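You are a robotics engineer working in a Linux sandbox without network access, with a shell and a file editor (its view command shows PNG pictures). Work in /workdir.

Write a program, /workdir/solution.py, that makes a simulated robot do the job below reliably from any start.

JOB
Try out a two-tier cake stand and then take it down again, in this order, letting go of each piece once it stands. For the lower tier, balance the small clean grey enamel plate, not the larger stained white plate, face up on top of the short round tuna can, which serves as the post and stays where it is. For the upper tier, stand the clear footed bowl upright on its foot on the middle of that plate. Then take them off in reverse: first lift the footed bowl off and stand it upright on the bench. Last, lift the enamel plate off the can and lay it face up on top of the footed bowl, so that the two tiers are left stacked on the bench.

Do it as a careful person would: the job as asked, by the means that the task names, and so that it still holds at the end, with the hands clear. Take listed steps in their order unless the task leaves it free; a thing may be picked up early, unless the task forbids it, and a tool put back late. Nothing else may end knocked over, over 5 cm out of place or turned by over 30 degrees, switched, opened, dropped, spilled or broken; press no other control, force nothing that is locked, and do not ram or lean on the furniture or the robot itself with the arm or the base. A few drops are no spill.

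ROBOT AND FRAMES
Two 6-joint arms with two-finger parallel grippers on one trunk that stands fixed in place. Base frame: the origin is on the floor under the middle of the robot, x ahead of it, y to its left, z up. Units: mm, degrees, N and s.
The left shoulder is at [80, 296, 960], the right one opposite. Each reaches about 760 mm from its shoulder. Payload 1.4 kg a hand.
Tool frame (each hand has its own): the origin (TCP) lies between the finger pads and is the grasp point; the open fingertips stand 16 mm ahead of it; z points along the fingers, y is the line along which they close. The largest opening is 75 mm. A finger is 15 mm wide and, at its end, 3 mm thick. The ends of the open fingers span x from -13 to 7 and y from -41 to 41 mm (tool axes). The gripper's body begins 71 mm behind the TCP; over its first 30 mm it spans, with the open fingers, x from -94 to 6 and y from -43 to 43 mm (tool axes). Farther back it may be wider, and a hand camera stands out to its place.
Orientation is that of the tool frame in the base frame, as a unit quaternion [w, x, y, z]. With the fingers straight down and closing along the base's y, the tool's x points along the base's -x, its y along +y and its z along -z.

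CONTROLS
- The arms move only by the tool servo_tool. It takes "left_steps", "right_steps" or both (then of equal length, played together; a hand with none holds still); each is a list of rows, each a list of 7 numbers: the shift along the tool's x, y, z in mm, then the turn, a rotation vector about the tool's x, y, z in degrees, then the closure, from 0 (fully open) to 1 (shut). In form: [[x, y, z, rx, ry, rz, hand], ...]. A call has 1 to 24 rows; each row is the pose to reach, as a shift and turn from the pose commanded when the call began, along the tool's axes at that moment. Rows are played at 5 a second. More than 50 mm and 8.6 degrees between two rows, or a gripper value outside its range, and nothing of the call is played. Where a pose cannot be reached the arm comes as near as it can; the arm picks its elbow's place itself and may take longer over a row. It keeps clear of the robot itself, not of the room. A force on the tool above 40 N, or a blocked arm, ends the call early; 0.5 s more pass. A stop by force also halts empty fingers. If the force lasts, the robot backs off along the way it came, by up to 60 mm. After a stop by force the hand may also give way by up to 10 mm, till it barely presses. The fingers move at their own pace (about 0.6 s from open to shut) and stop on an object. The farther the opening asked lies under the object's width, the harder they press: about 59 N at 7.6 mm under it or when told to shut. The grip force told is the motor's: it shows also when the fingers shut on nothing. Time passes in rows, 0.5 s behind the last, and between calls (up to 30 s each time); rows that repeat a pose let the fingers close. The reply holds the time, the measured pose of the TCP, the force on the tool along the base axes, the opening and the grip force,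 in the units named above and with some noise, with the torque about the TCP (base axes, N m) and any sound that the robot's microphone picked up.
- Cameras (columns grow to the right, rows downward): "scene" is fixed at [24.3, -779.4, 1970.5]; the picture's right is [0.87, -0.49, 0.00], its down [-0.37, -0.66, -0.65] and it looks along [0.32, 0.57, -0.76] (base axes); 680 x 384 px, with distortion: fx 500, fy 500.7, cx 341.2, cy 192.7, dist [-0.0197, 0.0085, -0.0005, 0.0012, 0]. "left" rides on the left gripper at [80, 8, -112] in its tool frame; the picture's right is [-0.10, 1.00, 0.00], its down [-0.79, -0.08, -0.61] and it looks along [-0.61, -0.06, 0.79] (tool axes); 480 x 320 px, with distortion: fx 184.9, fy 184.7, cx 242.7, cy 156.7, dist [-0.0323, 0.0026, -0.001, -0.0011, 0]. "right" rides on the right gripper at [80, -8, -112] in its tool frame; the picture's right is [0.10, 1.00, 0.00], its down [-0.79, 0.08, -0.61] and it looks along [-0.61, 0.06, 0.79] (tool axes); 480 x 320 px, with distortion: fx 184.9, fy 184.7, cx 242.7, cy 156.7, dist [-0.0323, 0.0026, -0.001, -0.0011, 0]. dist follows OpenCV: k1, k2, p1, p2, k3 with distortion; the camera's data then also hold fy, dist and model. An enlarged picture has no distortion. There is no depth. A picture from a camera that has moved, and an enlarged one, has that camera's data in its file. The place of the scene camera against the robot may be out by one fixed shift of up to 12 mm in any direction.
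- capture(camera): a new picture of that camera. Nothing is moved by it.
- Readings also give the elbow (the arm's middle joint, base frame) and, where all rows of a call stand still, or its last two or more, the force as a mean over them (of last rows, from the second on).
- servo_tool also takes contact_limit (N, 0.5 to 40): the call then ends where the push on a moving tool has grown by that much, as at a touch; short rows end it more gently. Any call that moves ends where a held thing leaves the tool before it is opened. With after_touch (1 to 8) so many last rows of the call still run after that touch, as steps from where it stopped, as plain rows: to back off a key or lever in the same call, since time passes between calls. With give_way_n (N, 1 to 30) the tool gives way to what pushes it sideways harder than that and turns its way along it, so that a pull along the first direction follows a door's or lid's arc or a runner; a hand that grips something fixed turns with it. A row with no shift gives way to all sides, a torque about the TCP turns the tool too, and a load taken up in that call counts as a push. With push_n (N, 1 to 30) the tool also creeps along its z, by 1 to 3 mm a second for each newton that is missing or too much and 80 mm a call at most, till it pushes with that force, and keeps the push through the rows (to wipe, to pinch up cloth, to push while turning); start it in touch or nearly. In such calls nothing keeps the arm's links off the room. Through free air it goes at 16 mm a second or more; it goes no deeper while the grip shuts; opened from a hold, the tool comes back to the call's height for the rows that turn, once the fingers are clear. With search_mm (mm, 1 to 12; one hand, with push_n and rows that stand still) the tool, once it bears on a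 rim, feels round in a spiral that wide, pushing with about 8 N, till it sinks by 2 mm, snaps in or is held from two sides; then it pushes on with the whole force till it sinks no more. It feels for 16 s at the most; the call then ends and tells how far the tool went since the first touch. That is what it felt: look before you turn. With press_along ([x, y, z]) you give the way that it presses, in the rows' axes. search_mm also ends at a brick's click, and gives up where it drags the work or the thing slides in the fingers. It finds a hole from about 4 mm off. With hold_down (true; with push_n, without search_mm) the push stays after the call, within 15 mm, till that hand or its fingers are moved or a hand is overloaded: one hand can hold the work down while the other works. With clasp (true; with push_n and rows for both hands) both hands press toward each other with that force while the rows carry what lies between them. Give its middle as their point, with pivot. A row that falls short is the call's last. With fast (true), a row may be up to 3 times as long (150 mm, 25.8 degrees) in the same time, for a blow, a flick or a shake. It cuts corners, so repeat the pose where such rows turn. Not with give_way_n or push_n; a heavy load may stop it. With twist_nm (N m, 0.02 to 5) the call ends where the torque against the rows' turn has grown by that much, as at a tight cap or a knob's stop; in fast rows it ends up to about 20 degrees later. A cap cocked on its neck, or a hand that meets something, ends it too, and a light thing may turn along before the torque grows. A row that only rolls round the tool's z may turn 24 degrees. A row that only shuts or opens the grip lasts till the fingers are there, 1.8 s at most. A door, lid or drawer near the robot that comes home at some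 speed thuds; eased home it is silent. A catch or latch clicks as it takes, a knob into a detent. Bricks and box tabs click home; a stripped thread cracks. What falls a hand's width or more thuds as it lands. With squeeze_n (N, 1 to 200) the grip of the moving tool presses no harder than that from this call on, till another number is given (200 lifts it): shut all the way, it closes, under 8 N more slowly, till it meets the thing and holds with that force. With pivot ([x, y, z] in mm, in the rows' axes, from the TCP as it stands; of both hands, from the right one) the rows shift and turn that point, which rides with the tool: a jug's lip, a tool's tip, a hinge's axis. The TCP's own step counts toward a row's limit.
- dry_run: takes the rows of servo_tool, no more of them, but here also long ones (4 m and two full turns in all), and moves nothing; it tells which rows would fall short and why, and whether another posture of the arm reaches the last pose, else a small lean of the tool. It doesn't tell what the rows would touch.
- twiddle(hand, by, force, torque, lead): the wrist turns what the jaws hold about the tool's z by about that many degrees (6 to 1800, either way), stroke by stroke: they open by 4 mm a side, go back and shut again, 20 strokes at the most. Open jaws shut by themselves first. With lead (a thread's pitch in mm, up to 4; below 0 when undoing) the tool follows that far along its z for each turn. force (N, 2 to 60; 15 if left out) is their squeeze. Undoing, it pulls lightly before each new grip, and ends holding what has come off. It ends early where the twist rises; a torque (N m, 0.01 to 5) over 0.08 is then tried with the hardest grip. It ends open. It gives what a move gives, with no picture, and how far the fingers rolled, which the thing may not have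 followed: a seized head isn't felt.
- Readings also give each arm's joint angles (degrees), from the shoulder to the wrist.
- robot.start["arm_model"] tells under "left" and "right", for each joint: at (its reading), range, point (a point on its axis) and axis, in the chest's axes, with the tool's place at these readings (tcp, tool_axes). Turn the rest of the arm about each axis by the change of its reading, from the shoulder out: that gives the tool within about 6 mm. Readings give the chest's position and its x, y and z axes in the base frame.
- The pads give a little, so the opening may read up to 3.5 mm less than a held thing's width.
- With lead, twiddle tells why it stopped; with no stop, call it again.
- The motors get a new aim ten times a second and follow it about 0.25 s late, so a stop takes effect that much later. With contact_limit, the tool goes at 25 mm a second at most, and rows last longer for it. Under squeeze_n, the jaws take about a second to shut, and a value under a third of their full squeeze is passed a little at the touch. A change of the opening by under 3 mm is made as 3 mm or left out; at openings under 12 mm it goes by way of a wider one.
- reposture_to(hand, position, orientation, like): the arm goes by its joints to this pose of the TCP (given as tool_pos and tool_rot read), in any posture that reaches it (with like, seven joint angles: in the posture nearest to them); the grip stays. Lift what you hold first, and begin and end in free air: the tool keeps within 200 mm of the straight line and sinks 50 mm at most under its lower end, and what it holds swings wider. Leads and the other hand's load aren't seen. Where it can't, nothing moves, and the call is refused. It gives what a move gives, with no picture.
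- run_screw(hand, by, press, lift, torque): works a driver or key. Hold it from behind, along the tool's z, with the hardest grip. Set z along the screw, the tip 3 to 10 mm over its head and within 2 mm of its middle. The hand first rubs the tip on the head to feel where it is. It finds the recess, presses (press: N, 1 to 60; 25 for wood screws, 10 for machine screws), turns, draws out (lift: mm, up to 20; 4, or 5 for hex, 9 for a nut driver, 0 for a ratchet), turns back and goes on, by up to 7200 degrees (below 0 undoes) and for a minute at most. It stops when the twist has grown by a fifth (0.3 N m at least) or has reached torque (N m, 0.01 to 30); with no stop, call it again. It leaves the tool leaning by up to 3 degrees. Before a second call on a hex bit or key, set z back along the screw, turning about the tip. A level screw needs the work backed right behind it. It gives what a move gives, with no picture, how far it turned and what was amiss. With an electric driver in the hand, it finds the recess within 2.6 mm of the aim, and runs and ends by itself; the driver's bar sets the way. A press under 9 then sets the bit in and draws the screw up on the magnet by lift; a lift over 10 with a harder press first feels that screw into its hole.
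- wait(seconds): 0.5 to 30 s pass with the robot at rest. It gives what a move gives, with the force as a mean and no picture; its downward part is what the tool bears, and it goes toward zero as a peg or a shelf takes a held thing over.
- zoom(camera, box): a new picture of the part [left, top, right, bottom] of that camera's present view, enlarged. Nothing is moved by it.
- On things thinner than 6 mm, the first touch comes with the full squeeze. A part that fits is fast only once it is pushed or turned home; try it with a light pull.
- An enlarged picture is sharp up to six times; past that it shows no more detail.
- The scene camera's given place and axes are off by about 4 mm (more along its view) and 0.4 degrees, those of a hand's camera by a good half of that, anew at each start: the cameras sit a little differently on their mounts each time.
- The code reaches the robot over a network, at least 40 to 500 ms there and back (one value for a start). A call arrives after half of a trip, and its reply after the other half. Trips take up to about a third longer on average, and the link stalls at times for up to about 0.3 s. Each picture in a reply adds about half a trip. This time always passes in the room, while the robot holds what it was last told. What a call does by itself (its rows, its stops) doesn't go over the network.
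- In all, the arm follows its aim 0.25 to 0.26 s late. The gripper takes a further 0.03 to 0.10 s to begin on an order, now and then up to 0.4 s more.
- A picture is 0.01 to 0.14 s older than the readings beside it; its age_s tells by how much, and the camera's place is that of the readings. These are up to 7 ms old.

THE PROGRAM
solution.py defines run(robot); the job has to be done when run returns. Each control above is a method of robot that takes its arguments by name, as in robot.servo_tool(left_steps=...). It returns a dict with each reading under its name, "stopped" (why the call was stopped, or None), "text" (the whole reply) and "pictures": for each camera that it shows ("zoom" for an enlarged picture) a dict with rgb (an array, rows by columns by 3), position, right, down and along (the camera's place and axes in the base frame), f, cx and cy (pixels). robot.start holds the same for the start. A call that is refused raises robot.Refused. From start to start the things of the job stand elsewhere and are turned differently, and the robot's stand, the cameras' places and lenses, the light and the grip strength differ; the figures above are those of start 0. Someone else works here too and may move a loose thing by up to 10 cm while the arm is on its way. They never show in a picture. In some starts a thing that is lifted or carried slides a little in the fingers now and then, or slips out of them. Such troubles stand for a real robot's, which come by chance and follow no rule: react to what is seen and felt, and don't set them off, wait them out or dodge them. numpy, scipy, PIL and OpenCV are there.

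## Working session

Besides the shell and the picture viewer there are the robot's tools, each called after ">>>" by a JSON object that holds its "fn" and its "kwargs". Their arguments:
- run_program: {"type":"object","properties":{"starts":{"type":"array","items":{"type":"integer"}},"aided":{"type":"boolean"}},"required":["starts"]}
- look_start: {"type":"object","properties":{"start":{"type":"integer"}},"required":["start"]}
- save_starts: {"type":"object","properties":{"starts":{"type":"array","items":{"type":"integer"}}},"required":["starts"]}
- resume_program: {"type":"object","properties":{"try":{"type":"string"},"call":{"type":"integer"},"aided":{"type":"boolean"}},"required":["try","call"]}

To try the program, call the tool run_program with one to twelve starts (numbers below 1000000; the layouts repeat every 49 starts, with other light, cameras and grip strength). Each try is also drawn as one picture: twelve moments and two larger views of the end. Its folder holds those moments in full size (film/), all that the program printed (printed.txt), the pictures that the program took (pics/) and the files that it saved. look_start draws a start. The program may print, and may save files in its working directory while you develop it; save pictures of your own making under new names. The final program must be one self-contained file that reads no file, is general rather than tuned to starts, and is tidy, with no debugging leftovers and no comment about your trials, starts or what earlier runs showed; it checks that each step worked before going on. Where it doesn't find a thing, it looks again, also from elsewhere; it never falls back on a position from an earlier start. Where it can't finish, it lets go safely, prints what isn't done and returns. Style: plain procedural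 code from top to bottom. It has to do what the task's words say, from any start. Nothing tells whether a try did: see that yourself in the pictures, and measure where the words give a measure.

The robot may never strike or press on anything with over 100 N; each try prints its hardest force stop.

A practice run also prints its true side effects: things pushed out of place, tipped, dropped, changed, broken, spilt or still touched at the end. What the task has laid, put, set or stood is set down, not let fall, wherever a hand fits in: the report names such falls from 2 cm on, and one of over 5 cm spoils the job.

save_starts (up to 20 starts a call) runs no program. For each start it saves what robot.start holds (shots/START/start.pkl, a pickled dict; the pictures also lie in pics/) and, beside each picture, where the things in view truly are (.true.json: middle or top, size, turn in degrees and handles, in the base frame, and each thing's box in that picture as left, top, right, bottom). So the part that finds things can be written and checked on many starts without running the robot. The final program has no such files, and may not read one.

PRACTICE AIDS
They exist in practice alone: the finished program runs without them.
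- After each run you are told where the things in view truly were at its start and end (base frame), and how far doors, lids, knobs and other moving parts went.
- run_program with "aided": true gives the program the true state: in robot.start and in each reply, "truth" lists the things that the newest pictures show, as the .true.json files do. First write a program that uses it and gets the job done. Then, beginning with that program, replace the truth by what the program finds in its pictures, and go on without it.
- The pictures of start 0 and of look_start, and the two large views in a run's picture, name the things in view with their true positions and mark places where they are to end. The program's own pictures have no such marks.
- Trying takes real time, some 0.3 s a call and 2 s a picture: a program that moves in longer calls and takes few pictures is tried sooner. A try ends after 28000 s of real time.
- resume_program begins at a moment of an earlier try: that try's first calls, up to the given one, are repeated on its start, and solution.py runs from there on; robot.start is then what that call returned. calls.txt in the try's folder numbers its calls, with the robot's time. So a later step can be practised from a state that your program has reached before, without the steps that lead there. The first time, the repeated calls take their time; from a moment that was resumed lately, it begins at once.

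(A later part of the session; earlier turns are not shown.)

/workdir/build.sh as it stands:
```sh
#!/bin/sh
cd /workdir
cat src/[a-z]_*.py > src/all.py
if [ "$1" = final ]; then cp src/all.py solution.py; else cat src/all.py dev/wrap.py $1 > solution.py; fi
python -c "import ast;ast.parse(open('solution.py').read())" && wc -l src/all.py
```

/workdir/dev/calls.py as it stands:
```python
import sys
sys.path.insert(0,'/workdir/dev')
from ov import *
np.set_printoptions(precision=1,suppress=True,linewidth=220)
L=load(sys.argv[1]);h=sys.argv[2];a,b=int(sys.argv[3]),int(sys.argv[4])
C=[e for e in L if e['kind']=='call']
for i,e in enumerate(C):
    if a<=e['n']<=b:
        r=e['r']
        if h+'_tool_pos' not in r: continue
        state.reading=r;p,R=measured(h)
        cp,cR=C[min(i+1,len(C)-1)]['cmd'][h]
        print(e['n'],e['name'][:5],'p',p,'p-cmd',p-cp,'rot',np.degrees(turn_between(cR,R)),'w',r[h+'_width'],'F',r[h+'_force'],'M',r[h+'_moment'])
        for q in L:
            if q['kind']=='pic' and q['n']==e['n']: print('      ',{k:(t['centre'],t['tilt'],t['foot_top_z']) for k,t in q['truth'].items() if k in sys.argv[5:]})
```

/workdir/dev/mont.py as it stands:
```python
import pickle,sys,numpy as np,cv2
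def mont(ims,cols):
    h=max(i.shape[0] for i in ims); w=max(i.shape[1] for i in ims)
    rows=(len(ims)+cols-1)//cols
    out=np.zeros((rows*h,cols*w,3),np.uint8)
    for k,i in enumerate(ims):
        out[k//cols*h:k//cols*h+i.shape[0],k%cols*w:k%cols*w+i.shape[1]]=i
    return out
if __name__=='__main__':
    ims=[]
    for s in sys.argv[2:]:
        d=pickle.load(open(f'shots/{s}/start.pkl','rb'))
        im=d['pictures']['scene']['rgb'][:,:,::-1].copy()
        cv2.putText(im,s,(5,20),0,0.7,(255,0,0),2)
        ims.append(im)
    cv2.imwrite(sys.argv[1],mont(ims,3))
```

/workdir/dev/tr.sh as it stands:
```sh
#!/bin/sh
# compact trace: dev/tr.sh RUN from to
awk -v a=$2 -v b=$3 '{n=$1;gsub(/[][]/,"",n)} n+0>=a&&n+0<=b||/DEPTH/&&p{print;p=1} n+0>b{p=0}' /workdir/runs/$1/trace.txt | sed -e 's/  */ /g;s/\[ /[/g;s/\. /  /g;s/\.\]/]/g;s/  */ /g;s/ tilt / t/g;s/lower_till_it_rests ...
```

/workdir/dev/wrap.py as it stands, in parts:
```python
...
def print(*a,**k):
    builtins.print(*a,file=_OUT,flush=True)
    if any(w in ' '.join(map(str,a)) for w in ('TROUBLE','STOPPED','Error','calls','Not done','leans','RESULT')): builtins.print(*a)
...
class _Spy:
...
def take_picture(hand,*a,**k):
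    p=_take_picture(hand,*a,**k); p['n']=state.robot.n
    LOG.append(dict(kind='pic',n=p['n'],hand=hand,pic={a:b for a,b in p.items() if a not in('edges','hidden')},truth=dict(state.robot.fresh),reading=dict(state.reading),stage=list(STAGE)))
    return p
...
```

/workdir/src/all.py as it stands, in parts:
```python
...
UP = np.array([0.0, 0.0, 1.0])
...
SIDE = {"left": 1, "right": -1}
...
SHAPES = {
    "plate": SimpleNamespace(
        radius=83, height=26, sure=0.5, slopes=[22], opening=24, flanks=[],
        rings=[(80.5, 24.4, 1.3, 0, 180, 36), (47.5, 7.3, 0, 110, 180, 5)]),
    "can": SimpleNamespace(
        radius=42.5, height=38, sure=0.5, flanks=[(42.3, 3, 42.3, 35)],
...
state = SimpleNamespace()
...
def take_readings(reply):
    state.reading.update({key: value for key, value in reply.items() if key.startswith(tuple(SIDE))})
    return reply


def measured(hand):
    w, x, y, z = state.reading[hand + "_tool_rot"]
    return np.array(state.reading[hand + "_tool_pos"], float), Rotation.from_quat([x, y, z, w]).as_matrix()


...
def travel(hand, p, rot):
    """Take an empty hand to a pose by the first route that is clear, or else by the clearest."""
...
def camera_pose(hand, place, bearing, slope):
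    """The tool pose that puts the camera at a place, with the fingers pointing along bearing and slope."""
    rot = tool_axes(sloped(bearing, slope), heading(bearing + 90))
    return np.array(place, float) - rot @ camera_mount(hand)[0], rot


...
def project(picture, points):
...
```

>>> {"fn": "run_program", "kwargs": {"starts": [35,46,23,47,10,12,20,32], "aided": true}}

```text
start 35: the program ran to its end; ended at 553 s after 169 calls; force stops 0; side effects: none; picture: runs/035_start35/film.png
truly, at the start (base frame, mm): enamel plate middle [532.0, 366.0, 913.0], turned -80.0 degrees; can of tuna middle [625.0, 114.0, 919.0], turned 112.0 degrees; footed trifle bowl middle [517.0, -158.0, 978.0], turned -129.0 degrees; tiled bench top [810.0, 170.0, 900.0], turned -90.0 degrees; cutlery drawer middle [636.0, -155.0, 746.0], slid to 0.1 (shut 0.0, open 380.0); towel drawer middle [636.0, 495.0, 746.0], slid to 0.0 (shut 0.0, open 380.0)
truly, at the end (base frame, mm): enamel plate middle [628.0, 118.0, 951.0], turned -107.0 degrees; can of tuna middle [625.0, 114.0, 919.0], turned 112.0 degrees; footed trifle bowl middle [499.0, -54.0, 978.0], turned -126.0 degrees; tiled bench top [810.0, 170.0, 900.0], turned -90.0 degrees
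truly, parts that move: cutlery drawer slides from 0 (shut) to 380 (open) mm: 0.1 at the start, 0.1 to 0.1 on the way, 0.1 at the end; towel drawer slides from 0 (shut) to 380 (open) mm: 0 at the start, 0 to 0 on the way, 0 at the end; kitchen scale tare button slides from 0 (shut) to 2 (open) mm: -0 at the start, -0 to -0 on the way, -0 at the end
[65] TROUBLE in bowl_on_plate : no hand can reach far enough
[73] TROUBLE in bowl_on_plate : no hand can reach far enough
[81] TROUBLE in bowl_on_plate : no hand can reach far enough
[89] TROUBLE in bowl_on_plate : no hand can reach far enough
[97] TROUBLE in bowl_on_plate : no hand can reach far enough
[140] TROUBLE in bowl_on_plate : the bowl has to change hands on its way to the plate
[147] TROUBLE in bowl_on_plate : no hand can reach far enough
[155] TROUBLE in bowl_on_plate : no hand can reach far enough
[167] TROUBLE in bowl_on_plate : no hand can reach far enough
Not done: the bowl on the plate
Not done: the bowl on the bench
Not done: the plate on the bowl
calls 169 time 552.8 cpu 304

start 46: the program ran to its end; ended at 543 s after 328 calls; force stops 0; side effects: none; picture: runs/035_start46/film.png
truly, at the start (base frame, mm): enamel plate middle [511.0, 247.0, 913.0], turned 14.0 degrees; can of tuna middle [572.0, 74.0, 919.0], turned 147.0 degrees; footed trifle bowl middle [524.0, -251.0, 978.0], turned -74.0 degrees; tiled bench top [760.0, 20.0, 900.0], turned -90.0 degrees; towel drawer middle [586.0, 345.0, 746.0], slid to 0.0 (shut 0.0, open 380.0); cutlery drawer middle [586.0, -305.0, 746.0], slid to 0.1 (shut 0.0, open 380.0); mug middle [700.0, 320.0, 947.0], turned -120.0 degrees; mug middle [710.0, -280.0, 947.0], turned 110.0 degrees
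truly, at the end (base frame, mm): enamel plate middle [504.0, 299.0, 1038.0], turned 11.0 degrees; can of tuna middle [572.0, 74.0, 919.0], turned 147.0 degrees; footed trifle bowl middle [505.0, 299.0, 978.0], turned -37.0 degrees; tiled bench top [760.0, 20.0, 900.0], turned -90.0 degrees
truly, parts that move: towel drawer slides from 0 (shut) to 380 (open) mm: 0 at the start, 0 to 0 on the way, 0 at the end; cutlery drawer slides from 0 (shut) to 380 (open) mm: 0.1 at the start, 0.1 to 0.1 on the way, 0.1 at the end; toaster browning dial turns from 0 (shut) to 250 (open) degrees: 100 at the start, 100 to 100 on the way, 100 at the end; kitchen scale tare button slides from 0 (shut) to 2 (open) mm: -0 at the start, -0 to -0 on the way, -0 at the end; kettle lid turns from 0 (shut) to 82 (open) degrees: -0 at the start, -0 to -0 on the way, -0 at the end
[111] TROUBLE in bowl_on_plate : the bowl has to change hands on its way to the plate
calls 328 time 542.8 cpu 141

start 23: the program ran to its end; ended at 767 s after 343 calls; force stops 0; side effects: none; picture: runs/035_start23/film.png
truly, at the start (base frame, mm): enamel plate middle [552.0, 297.0, 913.0], turned 41.0 degrees; can of tuna middle [555.0, 107.0, 919.0], turned -180.0 degrees; footed trifle bowl middle [526.0, -165.0, 978.0], turned -87.0 degrees; tiled bench top [810.0, 170.0, 900.0], turned -90.0 degrees; cutlery drawer middle [636.0, -155.0, 746.0], slid to 0.1 (shut 0.0, open 380.0); towel drawer middle [636.0, 495.0, 746.0], slid to 0.0 (shut 0.0, open 380.0)
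truly, at the end (base frame, mm): enamel plate middle [560.0, 219.0, 921.0], turned 46.0 degrees; can of tuna middle [555.0, 107.0, 919.0], turned -180.0 degrees; footed trifle bowl middle [560.0, 233.0, 1000.0], turned -30.0 degrees; tiled bench top [810.0, 170.0, 900.0], turned -90.0 degrees
truly, parts that move: cutlery drawer slides from 0 (shut) to 380 (open) mm: 0.1 at the start, 0.1 to 0.1 on the way, 0.1 at the end; towel drawer slides from 0 (shut) to 380 (open) mm: 0 at the start, 0 to 0 on the way, 0 at the end; kitchen scale tare button slides from 0 (shut) to 2 (open) mm: -0 at the start, -0 to -0 on the way, -0 at the end; kettle lid turns from 0 (shut) to 82 (open) degrees: -0 at the start, -0 to -0 on the way, -0 at the end; toaster browning dial turns from 0 (shut) to 250 (open) degrees: 100 at the start, 100 to 100 on the way, 100 at the end
[96] TROUBLE in bowl_on_plate : the bowl has to change hands on its way to the plate
[137] TROUBLE in bowl_on_plate : the bowl has to change hands on its way to the plate
[167] TROUBLE in bowl_on_plate/sight : the plate is not where it was
[208] TROUBLE in bowl_on_plate/sight : the plate is not where it was
[295] TROUBLE in bowl_on_bench/take/look_again : the bowl is not where it was
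[307] TROUBLE in bowl_on_bench/take/look_again : the bowl is not where it was
[319] TROUBLE in bowl_on_bench/take/look_again : the bowl is not where it was
[331] TROUBLE in bowl_on_bench/take/look_again : the bowl is not where it was
[342] TROUBLE in bowl_on_bench/take/sight : the bowl is not where it was
Not done: the bowl on the bench
Not done: the plate on the bowl
calls 343 time 767.2 cpu 279

start 47: the program ran to its end; ended at 813 s after 355 calls; force stops 0; side effects: none; picture: runs/035_start47/film.png
truly, at the start (base frame, mm): enamel plate middle [463.0, 290.0, 913.0], turned -111.0 degrees; can of tuna middle [572.0, 111.0, 919.0], turned -59.0 degrees; footed trifle bowl middle [494.0, -169.0, 978.0], turned -60.0 degrees; tiled bench top [760.0, 120.0, 900.0], turned -90.0 degrees; cutlery drawer middle [586.0, -205.0, 746.0], slid to 0.1 (shut 0.0, open 380.0); towel drawer middle [586.0, 445.0, 746.0], slid to 0.0 (shut 0.0, open 380.0); mug middle [700.0, 420.0, 947.0], turned -120.0 degrees; mug middle [710.0, -180.0, 947.0], turned 110.0 degrees; cereal bowl middle [720.0, 200.0, 934.0], turned -90.0 degrees
truly, at the end (base frame, mm): enamel plate middle [494.0, 149.0, 931.0], turned 163.0 degrees; can of tuna middle [572.0, 111.0, 919.0], turned -59.0 degrees; footed trifle bowl middle [498.0, -94.0, 978.0], turned -51.0 degrees; tiled bench top [760.0, 120.0, 900.0], turned -90.0 degrees
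truly, parts that move: cutlery drawer slides from 0 (shut) to 380 (open) mm: 0.1 at the start, 0.1 to 0.1 on the way, 0.1 at the end; towel drawer slides from 0 (shut) to 380 (open) mm: 0 at the start, 0 to 0 on the way, 0 at the end; kitchen scale tare button slides from 0 (shut) to 2 (open) mm: -0 at the start, -0 to -0 on the way, -0 at the end; kettle lid turns from 0 (shut) to 82 (open) degrees: -0 at the start, -0 to -0 on the way, -0 at the end
[92] TROUBLE in bowl_on_plate : the bowl has to change hands on its way to the plate
[194] TROUBLE in plate_on_bowl/take/look_again : the plate is not where it was
[210] TROUBLE in plate_on_bowl/take/look_again : the plate is not where it was
[226] TROUBLE in plate_on_bowl/take/look_again : the plate is not where it was
[245] TROUBLE in plate_on_bowl/take/look_again : the plate is not where it was
[272] TROUBLE in plate_on_bowl : no hand can reach far enough
[299] TROUBLE in plate_on_bowl : no hand can reach far enough
[326] TROUBLE in plate_on_bowl : no hand can reach far enough
[353] TROUBLE in plate_on_bowl : no hand can reach far enough
Not done: the plate on the bowl
calls 355 time 812.9 cpu 240

start 10: the program ran to its end; ended at 656 s after 352 calls; force stops 0; side effects: none; picture: runs/035_start10/film.png
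truly, at the start (base frame, mm): enamel plate middle [541.0, 277.0, 913.0], turned 33.0 degrees; can of tuna middle [526.0, 97.0, 919.0], turned -75.0 degrees; footed trifle bowl middle [505.0, -117.0, 978.0], turned -86.0 degrees; tiled bench top [810.0, 170.0, 900.0], turned -90.0 degrees; cutlery drawer middle [636.0, -155.0, 746.0], slid to 0.1 (shut 0.0, open 380.0); towel drawer middle [636.0, 495.0, 746.0], slid to 0.0 (shut 0.0, open 380.0)
truly, at the end (base frame, mm): enamel plate middle [523.0, 284.0, 1037.0], turned 28.0 degrees; can of tuna middle [526.0, 96.0, 919.0], turned -76.0 degrees; footed trifle bowl middle [524.0, 285.0, 978.0], turned -121.0 degrees; tiled bench top [810.0, 170.0, 900.0], turned -90.0 degrees
truly, parts that move: cutlery drawer slides from 0 (shut) to 380 (open) mm: 0.1 at the start, 0.1 to 0.1 on the way, 0.1 at the end; towel drawer slides from 0 (shut) to 380 (open) mm: 0 at the start, 0 to 0 on the way, 0 at the end; kitchen scale tare button slides from 0 (shut) to 2 (open) mm: -0 at the start, -0 to -0 on the way, -0 at the end; toaster browning dial turns from 0 (shut) to 250 (open) degrees: 100 at the start, 100 to 100 on the way, 100 at the end
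   [81] STOPPED stopped in row 8 (right hand): the held thing left the tool; the commanded pose is now the measured one
[81] TROUBLE in bowl_on_plate/carry : the right hand was stopped: stopped in row 8 (right hand): the held thing left the tool; the commanded pose is now the measured one
calls 352 time 656.1 cpu 146

start 12: the program ran to its end; ended at 528 s after 326 calls; force stops 0; side effects: none; picture: runs/035_start12/film.png
truly, at the start (base frame, mm): enamel plate middle [501.0, 186.0, 913.0], turned -23.0 degrees; can of tuna middle [578.0, 12.0, 919.0], turned 85.0 degrees; footed trifle bowl middle [473.0, -245.0, 978.0], turned -100.0 degrees; tiled bench top [760.0, 20.0, 900.0], turned -90.0 degrees; towel drawer middle [586.0, 345.0, 746.0], slid to 0.0 (shut 0.0, open 380.0); cutlery drawer middle [586.0, -305.0, 746.0], slid to 0.1 (shut 0.0, open 380.0); mug middle [700.0, 320.0, 947.0], turned -120.0 degrees; mug middle [710.0, -280.0, 947.0], turned 110.0 degrees
truly, at the end (base frame, mm): enamel plate middle [522.0, 206.0, 1038.0], turned -38.0 degrees; can of tuna middle [578.0, 12.0, 919.0], turned 85.0 degrees; footed trifle bowl middle [523.0, 206.0, 978.0], turned -93.0 degrees; tiled bench top [760.0, 20.0, 900.0], turned -90.0 degrees
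truly, parts that move: towel drawer slides from 0 (shut) to 380 (open) mm: 0 at the start, 0 to 0 on the way, 0 at the end; cutlery drawer slides from 0 (shut) to 380 (open) mm: 0.1 at the start, 0.1 to 0.1 on the way, 0.1 at the end; toaster browning dial turns from 0 (shut) to 250 (open) degrees: 100 at the start, 100 to 100 on the way, 100 at the end; kitchen scale tare button slides from 0 (shut) to 2 (open) mm: -0 at the start, -0 to -0 on the way, -0 at the end; kettle lid turns from 0 (shut) to 82 (open) degrees: -0 at the start, -0 to -0 on the way, -0 at the end; toaster cancel button slides from 0 (shut) to 2 (open) mm: -0 at the start, -0 to -0 on the way, -0 at the end; toaster lever slides from 0 (shut) to 76 (open) mm: -0 at the start, -0 to -0 on the way, -0 at the end
[74] TROUBLE in bowl_on_plate/take : the bowl is not between the fingers
[97] TROUBLE in bowl_on_plate/take : the bowl is not between the fingers
calls 326 time 528.4 cpu 135

start 20: the program ran to its end; ended at 686 s after 290 calls; force stops 0; side effects: none; picture: runs/035_start20/film.png
truly, at the start (base frame, mm): enamel plate middle [457.0, 87.0, 913.0], turned 99.0 degrees; can of tuna middle [537.0, -102.0, 919.0], turned 99.0 degrees; footed trifle bowl middle [403.0, -292.0, 978.0], turned 164.0 degrees; tiled bench top [710.0, -30.0, 900.0], turned -90.0 degrees; mug middle [650.0, 270.0, 947.0], turned -120.0 degrees; towel drawer middle [536.0, 295.0, 746.0], slid to 0.0 (shut 0.0, open 380.0); cutlery drawer middle [536.0, -355.0, 746.0], slid to 0.1 (shut 0.0, open 380.0); toaster browning dial middle [682.0, 500.0, 938.0], turned to 100.0 degrees (shut 0.0, open 250.0)
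truly, at the end (base frame, mm): enamel plate middle [453.0, 90.0, 913.0], turned 101.0 degrees; can of tuna middle [537.0, -102.0, 919.0], turned 99.0 degrees; footed trifle bowl middle [403.0, -292.0, 978.0], turned 164.0 degrees; tiled bench top [710.0, -30.0, 900.0], turned -90.0 degrees
truly, parts that move: towel drawer slides from 0 (shut) to 380 (open) mm: 0 at the start, 0 to 0 on the way, 0 at the end; cutlery drawer slides from 0 (shut) to 380 (open) mm: 0.1 at the start, 0.1 to 0.1 on the way, 0.1 at the end; toaster browning dial turns from 0 (shut) to 250 (open) degrees: 100 at the start, 100 to 100 on the way, 100 at the end; kitchen scale tare button slides from 0 (shut) to 2 (open) mm: -0 at the start, -0 to -0 on the way, -0 at the end
[30] TROUBLE in plate_on_can/sight : the can is not where it was
[49] TROUBLE in plate_on_can/sight : the can is not where it was
[68] TROUBLE in plate_on_can/sight : the can is not where it was
[128] TROUBLE in plate_on_can/sight : the can is not where it was
[147] TROUBLE in plate_on_can/sight : the can is not where it was
[166] TROUBLE in plate_on_can/sight : the can is not where it was
[227] TROUBLE in plate_on_can/sight : the can is not where it was
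[246] TROUBLE in plate_on_can/sight : the can is not where it was
[265] TROUBLE in plate_on_can/sight : the can is not where it was
Not done: the plate on the can
Not done: the bowl on the plate
Not done: the bowl on the bench
Not done: the plate on the bowl
calls 290 time 685.4 cpu 164

start 32: the program ran to its end; ended at 506 s after 292 calls; force stops 0; side effects: none; picture: runs/035_start32/film.png
truly, at the start (base frame, mm): enamel plate middle [467.0, 187.0, 913.0], turned 75.0 degrees; can of tuna middle [421.0, -116.0, 919.0], turned -69.0 degrees; footed trifle bowl middle [443.0, -340.0, 978.0], turned 138.0 degrees; tiled bench top [710.0, 20.0, 900.0], turned -90.0 degrees; mug middle [650.0, 320.0, 947.0], turned -120.0 degrees; towel drawer middle [536.0, 345.0, 746.0], slid to 0.0 (shut 0.0, open 380.0); cereal bowl middle [670.0, 100.0, 934.0], turned -90.0 degrees; cutlery drawer middle [536.0, -305.0, 746.0], slid to 0.1 (shut 0.0, open 380.0)
truly, at the end (base frame, mm): enamel plate middle [440.0, -327.0, 1038.0], turned 46.0 degrees; can of tuna middle [421.0, -116.0, 919.0], turned -69.0 degrees; footed trifle bowl middle [441.0, -328.0, 978.0], turned 130.0 degrees; tiled bench top [710.0, 20.0, 900.0], turned -90.0 degrees
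truly, parts that move: towel drawer slides from 0 (shut) to 380 (open) mm: 0 at the start, 0 to 0 on the way, 0 at the end; cutlery drawer slides from 0 (shut) to 380 (open) mm: 0.1 at the start, 0.1 to 0.1 on the way, 0.1 at the end; kitchen scale tare button slides from 0 (shut) to 2 (open) mm: -0 at the start, -0 to -0 on the way, -0 at the end; kettle lid turns from 0 (shut) to 82 (open) degrees: -0 at the start, -0 to -0 on the way, -0 at the end; toaster browning dial turns from 0 (shut) to 250 (open) degrees: 100 at the start, 100 to 100 on the way, 100 at the end
[79] TROUBLE in bowl_on_plate/take/sight : the bowl is not where it was
calls 292 time 506.3 cpu 115
```

```bash
cd /workdir; python dev/res.py 035 | cut -c1-200; dev/tr.sh 035_start23 88 296; dev/tr.sh 035_start47 130 200
```

```text
035_start10 
  [12] plate l1/22 w3.7 w3.4 true(-0,-2,38)t0 e(1,1,-0) 
  [64] bowl r-1/22 w8.2 ![81]carry 
  [101] bowl r-1/22 w10.1 w10.1 true(-0,1,15)t1 e(5,2,2) true(1,1,15)t1 e(1,-2,1) 
  [172] bowl l1/30 w6.1 w4.5 bench t5 
  [208] plate l1/22 w3.8 w3.8 D142.5@-5(122,t13) D143.4@4(124,t14) D142.1@-14(123,t14) D144.3@3(125,t13) true(-2,-1,125)t4 e(8,-2,-5)
035_start12 
  [12] plate l-1/22 w3.6 w3.6 true(4,2,38)t0 e(-3,-2,3) 
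  [61] bowl r-1/22 ![74]take 
  [84] bowl r-1/22 ![97]take 
  [107] bowl r-1/22 w8.8 w8.8 true(0,1,15)t1 e(1,-0,1) true(-0,-0,15)t1 e(1,0,2) 
  [153] bowl l1/22 w9.5 w9.2 bench t8 
  [190] plate l1/22 w3.5 w3.5 D143.9@-10(122,t14) D145.3@-1(125,t14) D142.0@-19(121,t14) D145.0@-4(125,t13) true(-2,0,126)t3 e(6,-3,-5)
035_start20 
  [9] plate l-1/22 w3.6 w3.6 ![30]sight w3.6 w3.6 ![49]sight w3.6 w3.6 ![68]sight w3.6 w3.6 
  [107] plate l-1/22 w3.7 w3.7 ![128]sight w3.7 w3.7 ![147]sight w3.7 w3.7 ![166]sight w3.7 w3.7 
  [205] plate l-1/22 w3.6 w3.6 ![227]sight w3.6 w3.6 ![246]sight w3.6 w3.6 ![265]sight w3.6 w3.6
035_start23 
  [12] plate l1/22 w3.5 w3.5 true(0,-0,38)t0 e(-1,-1,0) 
  [64] bowl r1/50 w5.6 w5.6 ![96]bowl_on_plate 
  [103] bowl r1/50 w5.3 w5.3 ![137]bowl_on_plate 
  [144] bowl l1/22 w10.0 w2.0 ![167]sight w2.0 w2.0 ![208]sight w2.1 w2.0 true(5,15,14)t10 e(-1,-14,1) true(5,13,14)t10 e(-3,-13,2) 
  [288] bowl l1/22 ![295]look_again true(4,13,14)t10 e(-3,-13,2) 
  [300] bowl l1/22 ![307]look_again true(5,13,14)t10 e(-3,-13,2) 
  [312] bowl l1/22 ![319]look_again true(5,12,14)t10 e(-2,-13,2) 
  [324] bowl l1/22 ![331]look_again true(5,13,14)t10 e(-2,-13,2) 
  [336] bowl l1/22 ![342]sight
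035_start32 
  [8] plate r-1/22 w3.6 w3.6 true(-7,1,38)t0 e(1,-2,-2) 
  [75] bowl r-1/50 ![79]sight 
  [85] bowl r1/50 w2.4 w2.4 true(2,-1,15)t2 e(-0,2,2) true(4,0,15)t2 e(-0,-0,0) 
  [121] bowl r1/50 w3.6 w3.6 bench t1 
  [157] plate r-1/22 w3.9 w3.9 D138.1@0(122,t14) D142.2@9(125,t14) D138.0@-9(121,t15) D141.8@8(126,t13) true(-2,1,126)t3 e(8,-8,-8)
035_start35 
  [12] plate l1/22 w3.6 w3.6 true(3,4,38)t0 e(-0,-1,0) ![65]bowl_on_plate ![73]bowl_on_plate ![81]bowl_on_plate ![89]bowl_on_plate ![97]bowl_on_plate 
  [106] bowl r-1/50 w3.6 w3.6 ![140]bowl_on_plate ![147]bowl_on_plate ![155]bowl_on_plate ![167]bowl_on_plate
035_start46 
  [12] plate l-1/22 w3.8 w3.8 true(-7,4,38)t0 e(0,-2,0) 
  [80] bowl r-1/50 w2.5 w2.5 ![111]bowl_on_plate 
  [118] bowl l1/22 w10.0 w10.0 true(1,-2,15)t3 e(1,-1,1) true(-0,-3,15)t3 e(0,1,2) 
  [163] bowl l1/22 w9.2 w9.0 bench t5 
  [206] plate l1/22 w3.5 w3.5 D147.0@0(125,t14) D141.2@9(120,t15) D146.2@-9(122,t14) D148.7@-4(125,t15) true(-2,-0,126)t3 e(5,-0,-4)
035_start47 
  [12] plate l-1/22 w4.2 w4.0 true(-0,1,38)t0 e(0,-0,-0) 
  [62] bowl r-1/50 w2.6 w2.6 ![92]bowl_on_plate 
  [99] bowl l1/22 w7.7 w7.7 true(1,1,15)t1 e(3,-2,1) true(2,-0,15)t1 e(-1,-1,3) 
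  [148] bowl l1/22 w7.9 w7.7 bench t0 
  [186] plate l1/22 ![194]look_again 
  [202] plate l1/22 ![210]look_again 
  [218] plate l1/22 ![226]look_again 
  [234] plate l1/22 ![245]look_again ![272]plate_on_bowl ![299]plate_on_bowl ![326]plate_on_bowl ![353]plate_on_bowl
[93] lower z 1032.6 cmd 1030.4
[96] TROUBLE in bowl_on_plate : the bowl has to change hands on its way to the plate
[100] locate bowl [522.7 -137 900 ] b.48 | bowl c[525 -146 978] t0 z900.0
[103] locate plate [557.7 105 938 ] p.75 | plate c[555 107 951] t0 z938.0
[103] plan_move bowl right side 1 slope 50 bearing 35.0 merit 1.70
[108] sight right bowl [527 -138.6 900 ] lean 4.2 h 896| 0.49 | bowl c[525 -146 978] t0 z900.0
[111] look_again 0.53 lean 4.4 h 897
[116] take w 5.3
[118] carry w 5.3 bearing 35
[134] lower z 1030.5 cmd 1028.4
[137] TROUBLE in bowl_on_plate : the bowl has to change hands on its way to the plate
[141] locate bowl [494.4 -67.4 900 ] b.47 | bowl c[497 -79 978] t0 z900.0
[144] locate plate [556.8 105.1 938 ] p.75 | plate c[555 107 951] t0 z938.0
[144] plan_move bowl left side 1 slope 22 bearing -25.0 merit 0.93
[149] sight left bowl [501.6 -72.6 900 ] lean 2.6 h 901| 0.53 | bowl c[497 -79 978] t0 z900.0
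[152] look_again 0.47 lean 3.3 h 897
[157] take w 10.0
[161] carry w 2.0 bearing -25
[161] plan_watch right bearing 60 slope 22 dist 300
[167] TROUBLE in bowl_on_plate/sight : the plate is not where it was
[201] locate plate [556.8 105.1 938 ] NOT FOUND p.31 | plate c[561 217 921] t10 z887.0
[202] take w 2.0
[204] carry w 2.0 bearing -25
[204] plan_watch right bearing 45 slope 22 dist 300
[208] TROUBLE in bowl_on_plate/sight : the plate is not where it was
[242] locate plate [571.8 252.1 938 ] NOT FOUND p.31 | plate c[561 217 921] t10 z887.0
[243] take w 2.1
[245] carry w 2.0 bearing -5
[245] plan_watch right bearing 60 slope 22 dist 300
[249] sight right plate [574.2 249 938 ] lean 10.2 h 942| 0.76 | plate c[561 217 921] t10 z887.0
[250] watch [34.8 35 80.4] t16.8 b.57 p.69 | TRUE [37 59 75] t6 err [-2 -24 6]
[253] watch [1.2 -1.4 25.9] t1.0 b.59 p.62 | TRUE [2 17 24] t10 err [-1 -18 2]
[256] watch [0.1 1.4 37 ] t1.2 b.57 p.60 | TRUE [1 20 35] t10 err [-1 -19 3]
[259] watch [0.3 4.7 19.6] t1.2 b.59 p.66 | TRUE [1 21 17] t10 err [-1 -16 3]
[262] watch [1.3 1.9 19.7] t0.7 b.59 p.67 | TRUE [2 19 18] t10 err [-1 -17 2]
[265] watch [4.5 2.1 17.1] t1.5 b.64 p.58 | TRUE [5 17 15] t10 err [-0 -15 3]
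[268] watch [-0.6 2.5 16.5] t0.7 b.62 p.62 | TRUE [-0 18 15] t10 err [-1 -15 2]
[271] watch [-4 0.1 15.6] t0.9 b.60 p.62 | TRUE [-2 14 14] t10 err [-2 -14 2]
[274] watch [-0.8 -1.7 18.9] t0.7 b.59 p.63 | TRUE [1 13 18] t10 err [-2 -15 1]
[277] watch [3.7 0.4 15.4] t0.8 b.64 p.57 | TRUE [6 14 14] t10 err [-2 -13 2]
[281] watch [3.8 0.9 15 ] t3.5 b.62 p.67 | TRUE [5 15 14] t10 err [-1 -14 1]
[287] locate plate [578.5 217.3 938 ] p.70 | plate c[560 219 921] t10 z888.0
[288] watch [1.5 -0.5 15.7] t3.5 b.53 p.63 | TRUE [5 13 14] t10 err [-3 -13 2]
[288] plan_move bowl left side 1 slope 22 bearing -5.0 merit 1.20
[292] sight left bowl [578.6 225.1 952 ] lean 5.4 h 939| 0.40 | bowl c[560 233 1000] t10 z900.0
[295] TROUBLE in bowl_on_bench/take/look_again : the bowl is not where it was
[131] watch [1.3 2.6 22.6] t0.2 b.54 p.74 | TRUE [1 4 22] t0 err [0 -2 1]
[134] watch [1.2 1.2 20.2] t0.6 b.56 p.73 | TRUE [2 2 19] t0 err [-1 -1 2]
[137] watch [3.7 -1.3 15.7] t1.2 b.58 p.69 | TRUE [1 0 15] t1 err [2 -2 1]
[141] watch [4.2 -1.8 16 ] t0.6 b.62 p.69 | TRUE [1 1 15] t1 err [3 -2 1]
[147] locate plate [572.4 99.8 938 ] p.62 | plate c[575 111 951] t0 z938.0
[148] watch [0.8 -1.1 17.6] t1.5 b.56 p.64 | TRUE [2 -0 15] t1 err [-1 -1 3]
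[148] plan_move bowl left side 1 slope 22 bearing -20.0 merit 1.12
[152] sight left bowl [590.4 129.2 952 ] lean 8.9 h 946| 0.55 | bowl c[575 112 1031] t1 z951.0
[155] look_again 0.57 lean 9.8 h 955
[160] take w 7.9
[163] carry w 7.7 bearing -25 held [480.6 -79 995.6] | bowl c[489 -84 1057] t5 z971.0
[175] lower z 1058.7 cmd 1056.6 held [492.5 -93.9 918.8] | bowl c[499 -95 979] t0 z900.0
[183] locate bowl [493.3 -74.6 900 ] b.55 | bowl c[498 -94 978] t0 z900.0
[186] locate plate [577.5 97.3 938 ] p.74 | plate c[579 109 951] t0 z938.0
[186] plan_move plate left side 1 slope 22 bearing -20.0 merit 1.53
[191] sight left plate [576.5 114.5 938 ] lean 9.1 h 960| 0.76 | plate c[579 109 951] t0 z938.0
[194] TROUBLE in plate_on_bowl/take/look_again : the plate is not where it was
[199] locate bowl [493.4 -75.2 900 ] b.55 | bowl c[498 -94 978] t0 z900.0
```

```bash
cd /workdir; python dev/calls.py 035_start23 left 153 163 bowl | cut -c1-150; grep -h -A2 "bowl w\|plan_watch" runs/03[3-5]*/trace.txt | grep " watch .*bowl 0... plate" | cut -c1-130; python dev/ov.py c3 s0.9 bare 035_start23 152 164 165 166 167 250; cp view/z.png view/z1.png; python dev/ov.py c3 s0.9 035_start20 26 27 28 29 30 37
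```

```text
153 servo p [ 528.6    6.7 1078.3] p-cmd [-3.  -0.2  0. ] rot [ 0.1 -0.   0.1] w 44.6 F [-3.7, 2.0, -3.0] M [-0.04, -0.01, 0.05]
154 servo p [ 533.9    8.  1086.3] p-cmd [-1.6 -0.2  2.4] rot [ 0.  -0.4  0.2] w 44.6 F [-3.6, 2.4, -1.8] M [-0.05, -0.07, 0.08]
155 servo p [ 558.2  -10.3 1039.7] p-cmd [-0.3  0.2  5.7] rot [ 0.2 -0.6  0.3] w 44.6 F [0.2, 0.1, 1.0] M [0.05, 0.05, 0.04]
156 servo p [ 557.8  -10.8 1036.7] p-cmd [0.6 0.2 6. ] rot [-0.2 -0.7  0.1] w 44.6 F [-2.6, 0.8, 0.3] M [0.07, 0.0, 0.02]
157 servo p [ 558.   -11.1 1036.8] p-cmd [ 0.8 -0.1  6.1] rot [-0.2 -0.7  0.1] w 10.0 F [-0.7, 0.3, 0.8] M [0.11, 0.09, 0.0]
158 servo p [ 554.3   -7.  1137.4] p-cmd [ -2.9   4.  -13.7] rot [2.  1.8 0. ] w 2.0 F [-5.4, 4.5, -5.8] M [0.07, -0.07, -0.01]
159 servo p [ 551.8   -4.1 1123.5] p-cmd [  0.6   1.4 -27.7] rot [3.2 3.2 0.1] w 2.0 F [3.4, -2.8, -1.6] M [0.16, -0.01, 0.0]
160 servo p [ 548.2   -1.9 1125.2] p-cmd [  0.5   1.1 -26.3] rot [3.3 3.  0. ] w 2.0 F [5.2, -3.9, 2.0] M [0.15, 0.0, 0.05]
161 servo p [ 601.8  176.6 1136.1] p-cmd [ -2.9   0.1 -15.4] rot [1.  2.2 0.2] w 2.0 F [-5.8, -0.4, -5.3] M [0.08, -0.11, 0.07]
162 servo p [ 602.   177.  1136.4] p-cmd [ -2.7   0.5 -15.1] rot [1.  2.2 0.2] w 2.0 F [-4.9, -0.7, -3.6] M [0.11, -0.12, 0.03]
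163 servo p [ 602.1  177.1 1136.5] p-cmd [ -2.6   0.6 -15. ] rot [1.  2.2 0.2] w 2.0 F [-5.1, 0.1, -4.4] M [0.1, -0.13, 0.04]
[115] watch [-31.9 -75.5  75.2] tilt 1.2 | bowl 0.39 plate 0.73 | TRUE [-28. -73.  78.] tilt 2 err [-4. -3. -2.]
[106] watch [-18.2 -13.9  56.4] tilt 4.1 | bowl 0.45 plate 0.56 | TRUE [-19. -16.  56.] tilt 3 err [1. 2. 1.]
[82] watch [-23.3  -6.8  71.3] tilt 2.3 | bowl 0.44 plate 0.60 | TRUE [-22.  -7.  71.] tilt 3 err [-1.  0.  1.]
[86] watch [-7.6 -4.1 54.3] tilt 3.7 | bowl 0.46 plate 0.59 | TRUE [-6. -4. 54.] tilt 3 err [-1.  0.  1.]
[199] watch [-8.2 -7.9 57.6] tilt 4.3 | bowl 0.46 plate 0.63 | TRUE [ -6. -10.  57.] tilt 4 err [-2.  2.  1.]
[75] watch [-15.1   0.3  68.6] tilt 10.3 | bowl 0.43 plate 0.63 | TRUE [-19.   9.  76.] tilt 3 err [ 4. -9. -7.]
[121] watch [-16.  -11.3  69.6] tilt 3.6 | bowl 0.51 plate 0.61 | TRUE [-17. -10.  69.] tilt 3 err [ 1. -1.  1.]
[129] watch [ -7.8 -10.2  54.2] tilt 3.3 | bowl 0.38 plate 0.53 | TRUE [ -7. -12.  53.] tilt 2 err [-1.  2.  2.]
[250] watch [34.8 35.  80.4] tilt 16.8 | bowl 0.57 plate 0.69 | TRUE [37. 59. 75.] tilt 6 err [ -2. -24.   6.]
[103] watch [-10.9  -8.4  64.2] tilt 3.3 | bowl 0.46 plate 0.60 | TRUE [-10. -10.  63.] tilt 4 err [-1.  2.  2.]
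[140] watch [-10.2   2.4  73.5] tilt 2.4 | bowl 0.47 plate 0.69 | TRUE [-9.  2. 74.] tilt 2 err [-1.  0. -0.]
[123] watch [ -4.8 -18.1  50.5] tilt 3.2 | bowl 0.51 plate 0.66 | TRUE [ -5. -16.  50.] tilt 4 err [ 0. -2.  1.]
```

View /workdir/view/z1.png

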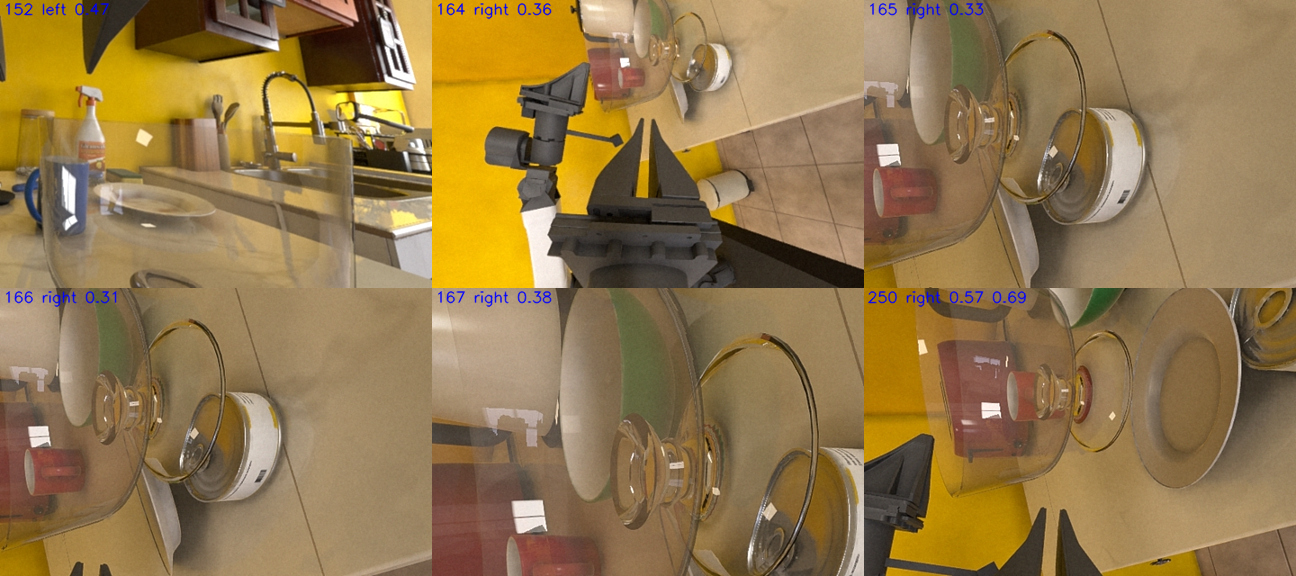

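View /workdir/view/z.png

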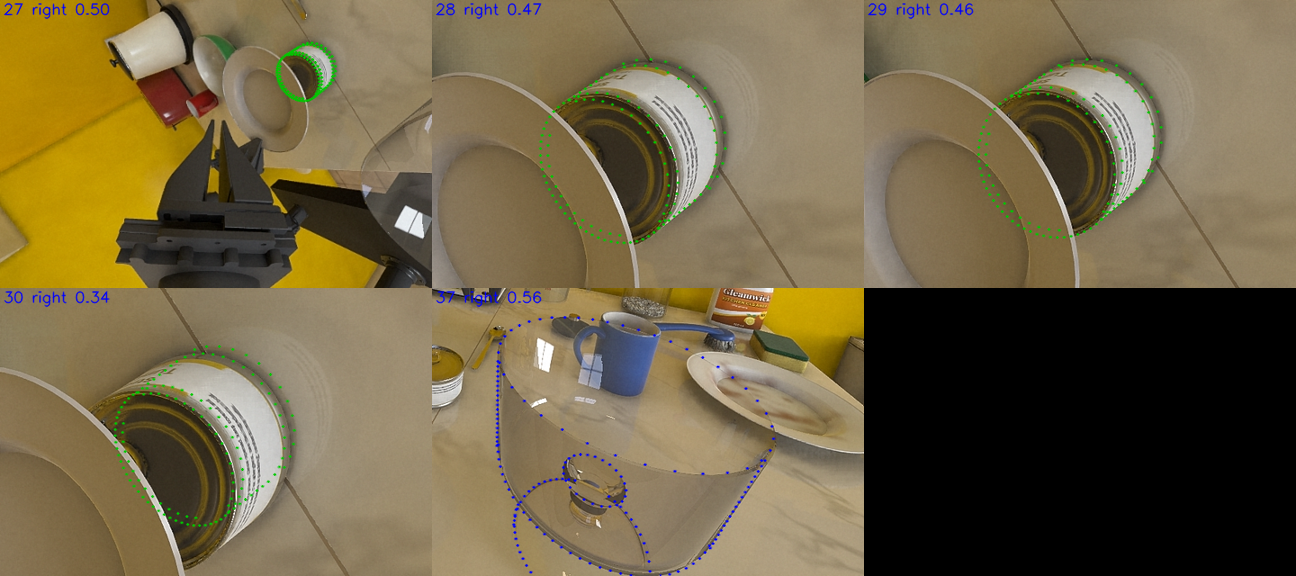

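```bash
cd /workdir; dev/tr.sh 035_start35 58 73; dev/tr.sh 035_start35 100 150; dev/tr.sh 035_start47 225 275;  dev/tr.sh 035_start12 55 108; python dev/calls.py 035_start12 right 70 75 bowl | cut -c1-150;python dev/calls.py 035_start12 right 94 98 bowl | cut -c1-150; dev/tr.sh 035_start10 64 101;python dev/calls.py 035_start10 right 74 84 bowl | cut -c1-150
```

```text
[62] locate bowl [514.7 -154.1 900 ] b.44 | bowl c[517 -158 978] t0 z900.0
[65] locate plate [783.9 232.8 938 ] p.54 | plate c[628 118 951] t0 z938.0
[65] TROUBLE in bowl_on_plate : no hand can reach far enough
[70] locate bowl [514.9 -154.6 900 ] b.42 | bowl c[517 -158 978] t0 z900.0
[73] locate plate [798 234.7 938 ] p.64 | plate c[628 118 951] t0 z938.0
[73] TROUBLE in bowl_on_plate : no hand can reach far enough
[102] locate bowl [515.2 -154.1 900 ] b.41 | bowl c[517 -158 978] t0 z900.0
[106] locate plate [629.5 110.2 938 ] p.69 | plate c[628 118 951] t0 z938.0
[106] plan_move bowl right side -1 slope 50 bearing 5.0 merit 1.50
[111] sight right bowl [514.6 -152.2 900 ] lean 2.1 h 898| 0.44 | bowl c[517 -158 978] t0 z900.0
[114] look_again 0.48 lean 2.1 h 899
[119] take w 3.6
[121] carry w 3.6 bearing 10
[137] lower z 1032.3 cmd 1030.2
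[140] TROUBLE in bowl_on_plate : the bowl has to change hands on its way to the plate
[144] locate bowl [493.7 -46.4 900 ] b.38 | bowl c[499 -54 978] t0 z900.0
[147] locate plate [803.5 235.5 938 ] p.66 | plate c[628 118 951] t0 z938.0
[147] TROUBLE in bowl_on_plate : no hand can reach far enough
[226] TROUBLE in plate_on_bowl/take/look_again : the plate is not where it was
[231] locate bowl [493.7 -74.9 900 ] b.55 | bowl c[498 -94 978] t0 z900.0
[234] locate plate [573.4 97.6 938 ] p.77 | plate c[579 109 951] t0 z938.0
[234] plan_move plate left side 1 slope 22 bearing -25.0 merit 1.53
[239] sight left plate [616.5 96.6 938 ] lean 7.1 h 942| 0.52 | plate c[579 109 951] t0 z938.0
[242] look_again 0.56 lean 6.7 h 936
[245] TROUBLE in plate_on_bowl/take/look_again : the plate is not where it was
[250] locate bowl [491.5 -76 900 ] b.53 | bowl c[498 -94 978] t0 z900.0
[272] locate plate [782.3 180.3 938 ] p.70 | plate c[494 149 931] t26 z878.0
[272] TROUBLE in plate_on_bowl : no hand can reach far enough
[58] locate bowl [463.6 -237.3 900 ] b.47 | bowl c[473 -245 978] t0 z900.0
[61] locate plate [579 13 938] p.70 | plate c[582 14 951] t0 z938.0
[61] plan_move bowl right side -1 slope 22 bearing 0.0 merit 0.40
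[66] sight right bowl [468 -243.3 900 ] lean 2.2 h 899| 0.49 | bowl c[473 -245 978] t0 z900.0
[69] look_again 0.53 lean 4.0 h 894
[74] TROUBLE in bowl_on_plate/take : the bowl is not between the fingers
[81] locate bowl [463.2 -232.6 900 ] b.46 | bowl c[474 -241 978] t0 z900.0
[84] locate plate [576.7 12.8 938 ] p.74 | plate c[582 14 951] t0 z938.0
[84] plan_move bowl right side -1 slope 22 bearing 0.0 merit 0.66
[89] sight right bowl [468.2 -238.1 900 ] lean 2.2 h 900| 0.50 | bowl c[474 -241 978] t0 z900.0
[92] look_again 0.53 lean 3.5 h 896
[97] TROUBLE in bowl_on_plate/take : the bowl is not between the fingers
[104] locate bowl [464.6 -228.2 900 ] b.48 | bowl c[475 -236 978] t0 z900.0
[107] locate plate [578.9 13 938 ] p.71 | plate c[582 14 951] t0 z938.0
[107] plan_move bowl right side -1 slope 22 bearing 0.0 merit 0.60
70 servo p [ 453.7 -335.4 1082.8] p-cmd [-3.1 -0.4 -2. ] rot [0.  0.2 0. ] w 45.2 F [-1.6, -1.0, -1.5] M [0.04, 0.04, 0.08]
71 servo p [ 457.7 -335.2 1088.8] p-cmd [-1.9 -0.1 -0.9] rot [ 0.2  0.2 -0.1] w 45.2 F [-3.1, 0.5, -0.7] M [-0.01, -0.05, 0.01]
72 servo p [ 488.4 -329.  1045.8] p-cmd [ 0.1 -0.3  4.7] rot [-0.4 -0.4  0.2] w 45.2 F [-1.0, -1.0, 2.4] M [-0.01, 0.03, 0.05]
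73 servo p [ 486.  -329.4 1038.2] p-cmd [-0.3 -0.9  2.8] rot [-0.2 -0.4  0.3] w 45.2 F [-0.5, 0.3, 0.9] M [-0.06, 0.01, 0.01]
74 servo p [ 485.9 -328.2 1039. ] p-cmd [-0.4  0.3  3.6] rot [ 0.4 -0.6  0.2] w 32.1 F [-1.0, 0.3, 1.5] M [0.09, 0.0, -0.07]
75 servo p [ 486.1 -328.1 1039.1] p-cmd [-0.2  0.4  3.7] rot [ 0.4 -0.6  0.2] w 45.1 F [-0.4, 0.5, 0.8] M [0.04, 0.03, -0.02]
94 servo p [ 459.3 -332.  1088.9] p-cmd [-3.3 -0.8 -4.4] rot [0.1 0.6 0.3] w 45.1 F [-3.3, 0.3, -1.7] M [-0.01, 0.02, 0.03]
95 servo p [ 490.4 -325.2 1050. ] p-cmd [-0.6 -0.6  5. ] rot [-0.1 -0.4  0.2] w 45.1 F [-1.3, -1.0, -2.0] M [-0.01, -0.06, 0.08]
96 servo p [ 488.5 -325.6 1039.2] p-cmd [ 0.1 -0.8  3.5] rot [-0.3 -0.6 -0. ] w 45.1 F [3.1, -0.8, 2.9] M [-0.02, -0.02, 0.01]
97 servo p [ 488.7 -325.3 1039. ] p-cmd [ 0.3 -0.5  3.3] rot [ 0.  -0.7 -0.1] w 31.9 F [-0.3, 0.1, 0.4] M [0.08, 0.03, 0.04]
98 servo p [ 488.8 -325.3 1038.7] p-cmd [ 0.4 -0.5  3. ] rot [ 0.  -0.6 -0.1] w 44.9 F [-0.5, 0.4, 0.2] M [0.01, -0.04, -0.02]
[64] locate plate [515.3 87.3 938 ] p.78 | plate c[526 94 951] t0 z938.0
[64] plan_move bowl right side -1 slope 22 bearing 10.0 merit 0.59
[69] sight right bowl [507.8 -111.5 900 ] lean 2.8 h 897| 0.53 | bowl c[505 -117 978] t0 z900.0
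[72] look_again 0.53 lean 1.9 h 897
[77] take w 8.2
 [81] STOPPED stopped in row 8 (right hand): the held thing left the tool; the commanded pose is now the measured one
[81] TROUBLE in bowl_on_plate/carry : the right hand was stopped: stopped in row 8 (right hand): the held thing left the tool; the
[98] locate bowl [576.7 -146.8 900 ] b.54 | bowl c[568 -162 978] t0 z900.0
[101] locate plate [516.2 87.5 938 ] p.77 | plate c[526 94 951] t0 z938.0
[101] plan_move bowl right side -1 slope 22 bearing 10.0 merit 0.77
74 servo p [ 518.  -207.9 1080.1] p-cmd [-2.9 -1.5 -3. ] rot [ 0.3  0.6 -0. ] w 44.5 F [-2.7, -1.2, -1.2] M [0.05, 0.01, 0.02]
75 servo p [ 547.8 -194.9 1041.4] p-cmd [-1.  -0.7  6. ] rot [ 0.1 -0.6  0.2] w 44.5 F [0.1, -0.5, 1.6] M [-0.02, 0.06, 0.03]
76 servo p [ 546.5 -196.  1033. ] p-cmd [-0.3 -0.9  6.6] rot [-0.2 -0.9 -0.1] w 44.5 F [-0.3, -1.0, 1.6] M [-0.01, 0.02, 0.05]
77 servo p [ 547.  -195.2 1033.7] p-cmd [ 0.2 -0.1  7.3] rot [ 0.1 -1.2 -0.2] w 8.2 F [0.6, 0.7, 0.7] M [0.02, 0.04, 0.03]
78 servo p [ 542.8 -196.6 1137.1] p-cmd [ -4.   -1.5 -12.7] rot [-0.8  2.1  0.1] w 8.2 F [-3.7, -1.3, -4.3] M [-0.07, -0.06, 0.03]
79 servo p [ 538.7 -197.9 1131.6] p-cmd [ -0.3  -0.8 -19.4] rot [-1.3  3.3  0.1] w 8.2 F [4.0, -0.1, 0.7] M [-0.1, 0.02, 0.04]
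80 servo p [ 534.2 -199.1 1133.5] p-cmd [ -1.1  -1.2 -18.8] rot [-1.4  3.5 -0. ] w 8.2 F [5.1, 0.2, 0.7] M [-0.16, 0.03, -0.01]
81 servo p [ 538.9  -67.4 1150.7] p-cmd [0. 0. 0.] rot [0. 0. 0.] w 0.0 F [0.2, -0.2, 0.4] M [-0.01, 0.01, 0.02]
82 servo p [ 538.9  -67.5 1150.7] p-cmd [ 0.  -0.1  0. ] rot [0. 0. 0.] w 45.4 F [0.1, 0.1, -0.4] M [-0.03, 0.02, 0.0]
83 servo p [ 514.1  -77.9 1189.7] p-cmd [ 3.6  1.3 -8.5] rot [-0.5  0.8  0.2] w 45.4 F [0.9, -0.6, -2.5] M [0.02, -0.03, 0.0]
84 servo p [ 509.  -81. 1234.] p-cmd [-1.5 -1.8  0.8] rot [-0.  -0.3  0.2] w 45.4 F [-2.9, -2.8, -3.8] M [0.02, -0.05, 0.06]
```

```bash
cd /workdir; cat > dev/x.py <<'E'
def run(robot):
    state.robot=_Spy(robot); robot=state.robot; state.reading={}; take_readings(robot.start)
    state.place={}; state.held=None; state.axis=dict.fromkeys(SHAPES,UP)
    state.command={h:measured(h) for h in SIDE}; state.closure={'left':.92,'right':1.0}
    state.lens={h:dict(f=185,fy=185,cx=240,cy=160,dist=[-.03,0,0,0,0]) for h in SIDE}
    r=robot.capture(camera='right'); builtins.print([ (t['centre'],t['tilt']) for t in r['truth'] if 'bowl' in t['name']], r['right_width'])
    robot.zoom(camera='right',box=[120,130,360,290])
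    p=measured('right')[0]
    import numpy as np
    pic=robot.capture(camera='scene')['pictures']['scene']; pic={k:np.array(v) if isinstance(v,list) else v for k,v in pic.items()}
    u,v=project(pic,p[None]-[25,0,0]); u,v=int(u[0]),int(v[0])
    robot.zoom(camera='scene',box=[u-55,v-31,u+55,v+31])
    travel('left',*camera_pose('left',[430,0,1170],-85,55))
    take_picture('left',p+np.array([[-110,0,50],[60,0,-40],[-110,0,-40],[60,0,50]]))
    r=robot.wait(seconds=2); builtins.print(r['right_width'],r['right_grip_force'])
E
./build.sh dev/x.py
```

```text
1132 src/all.py
```

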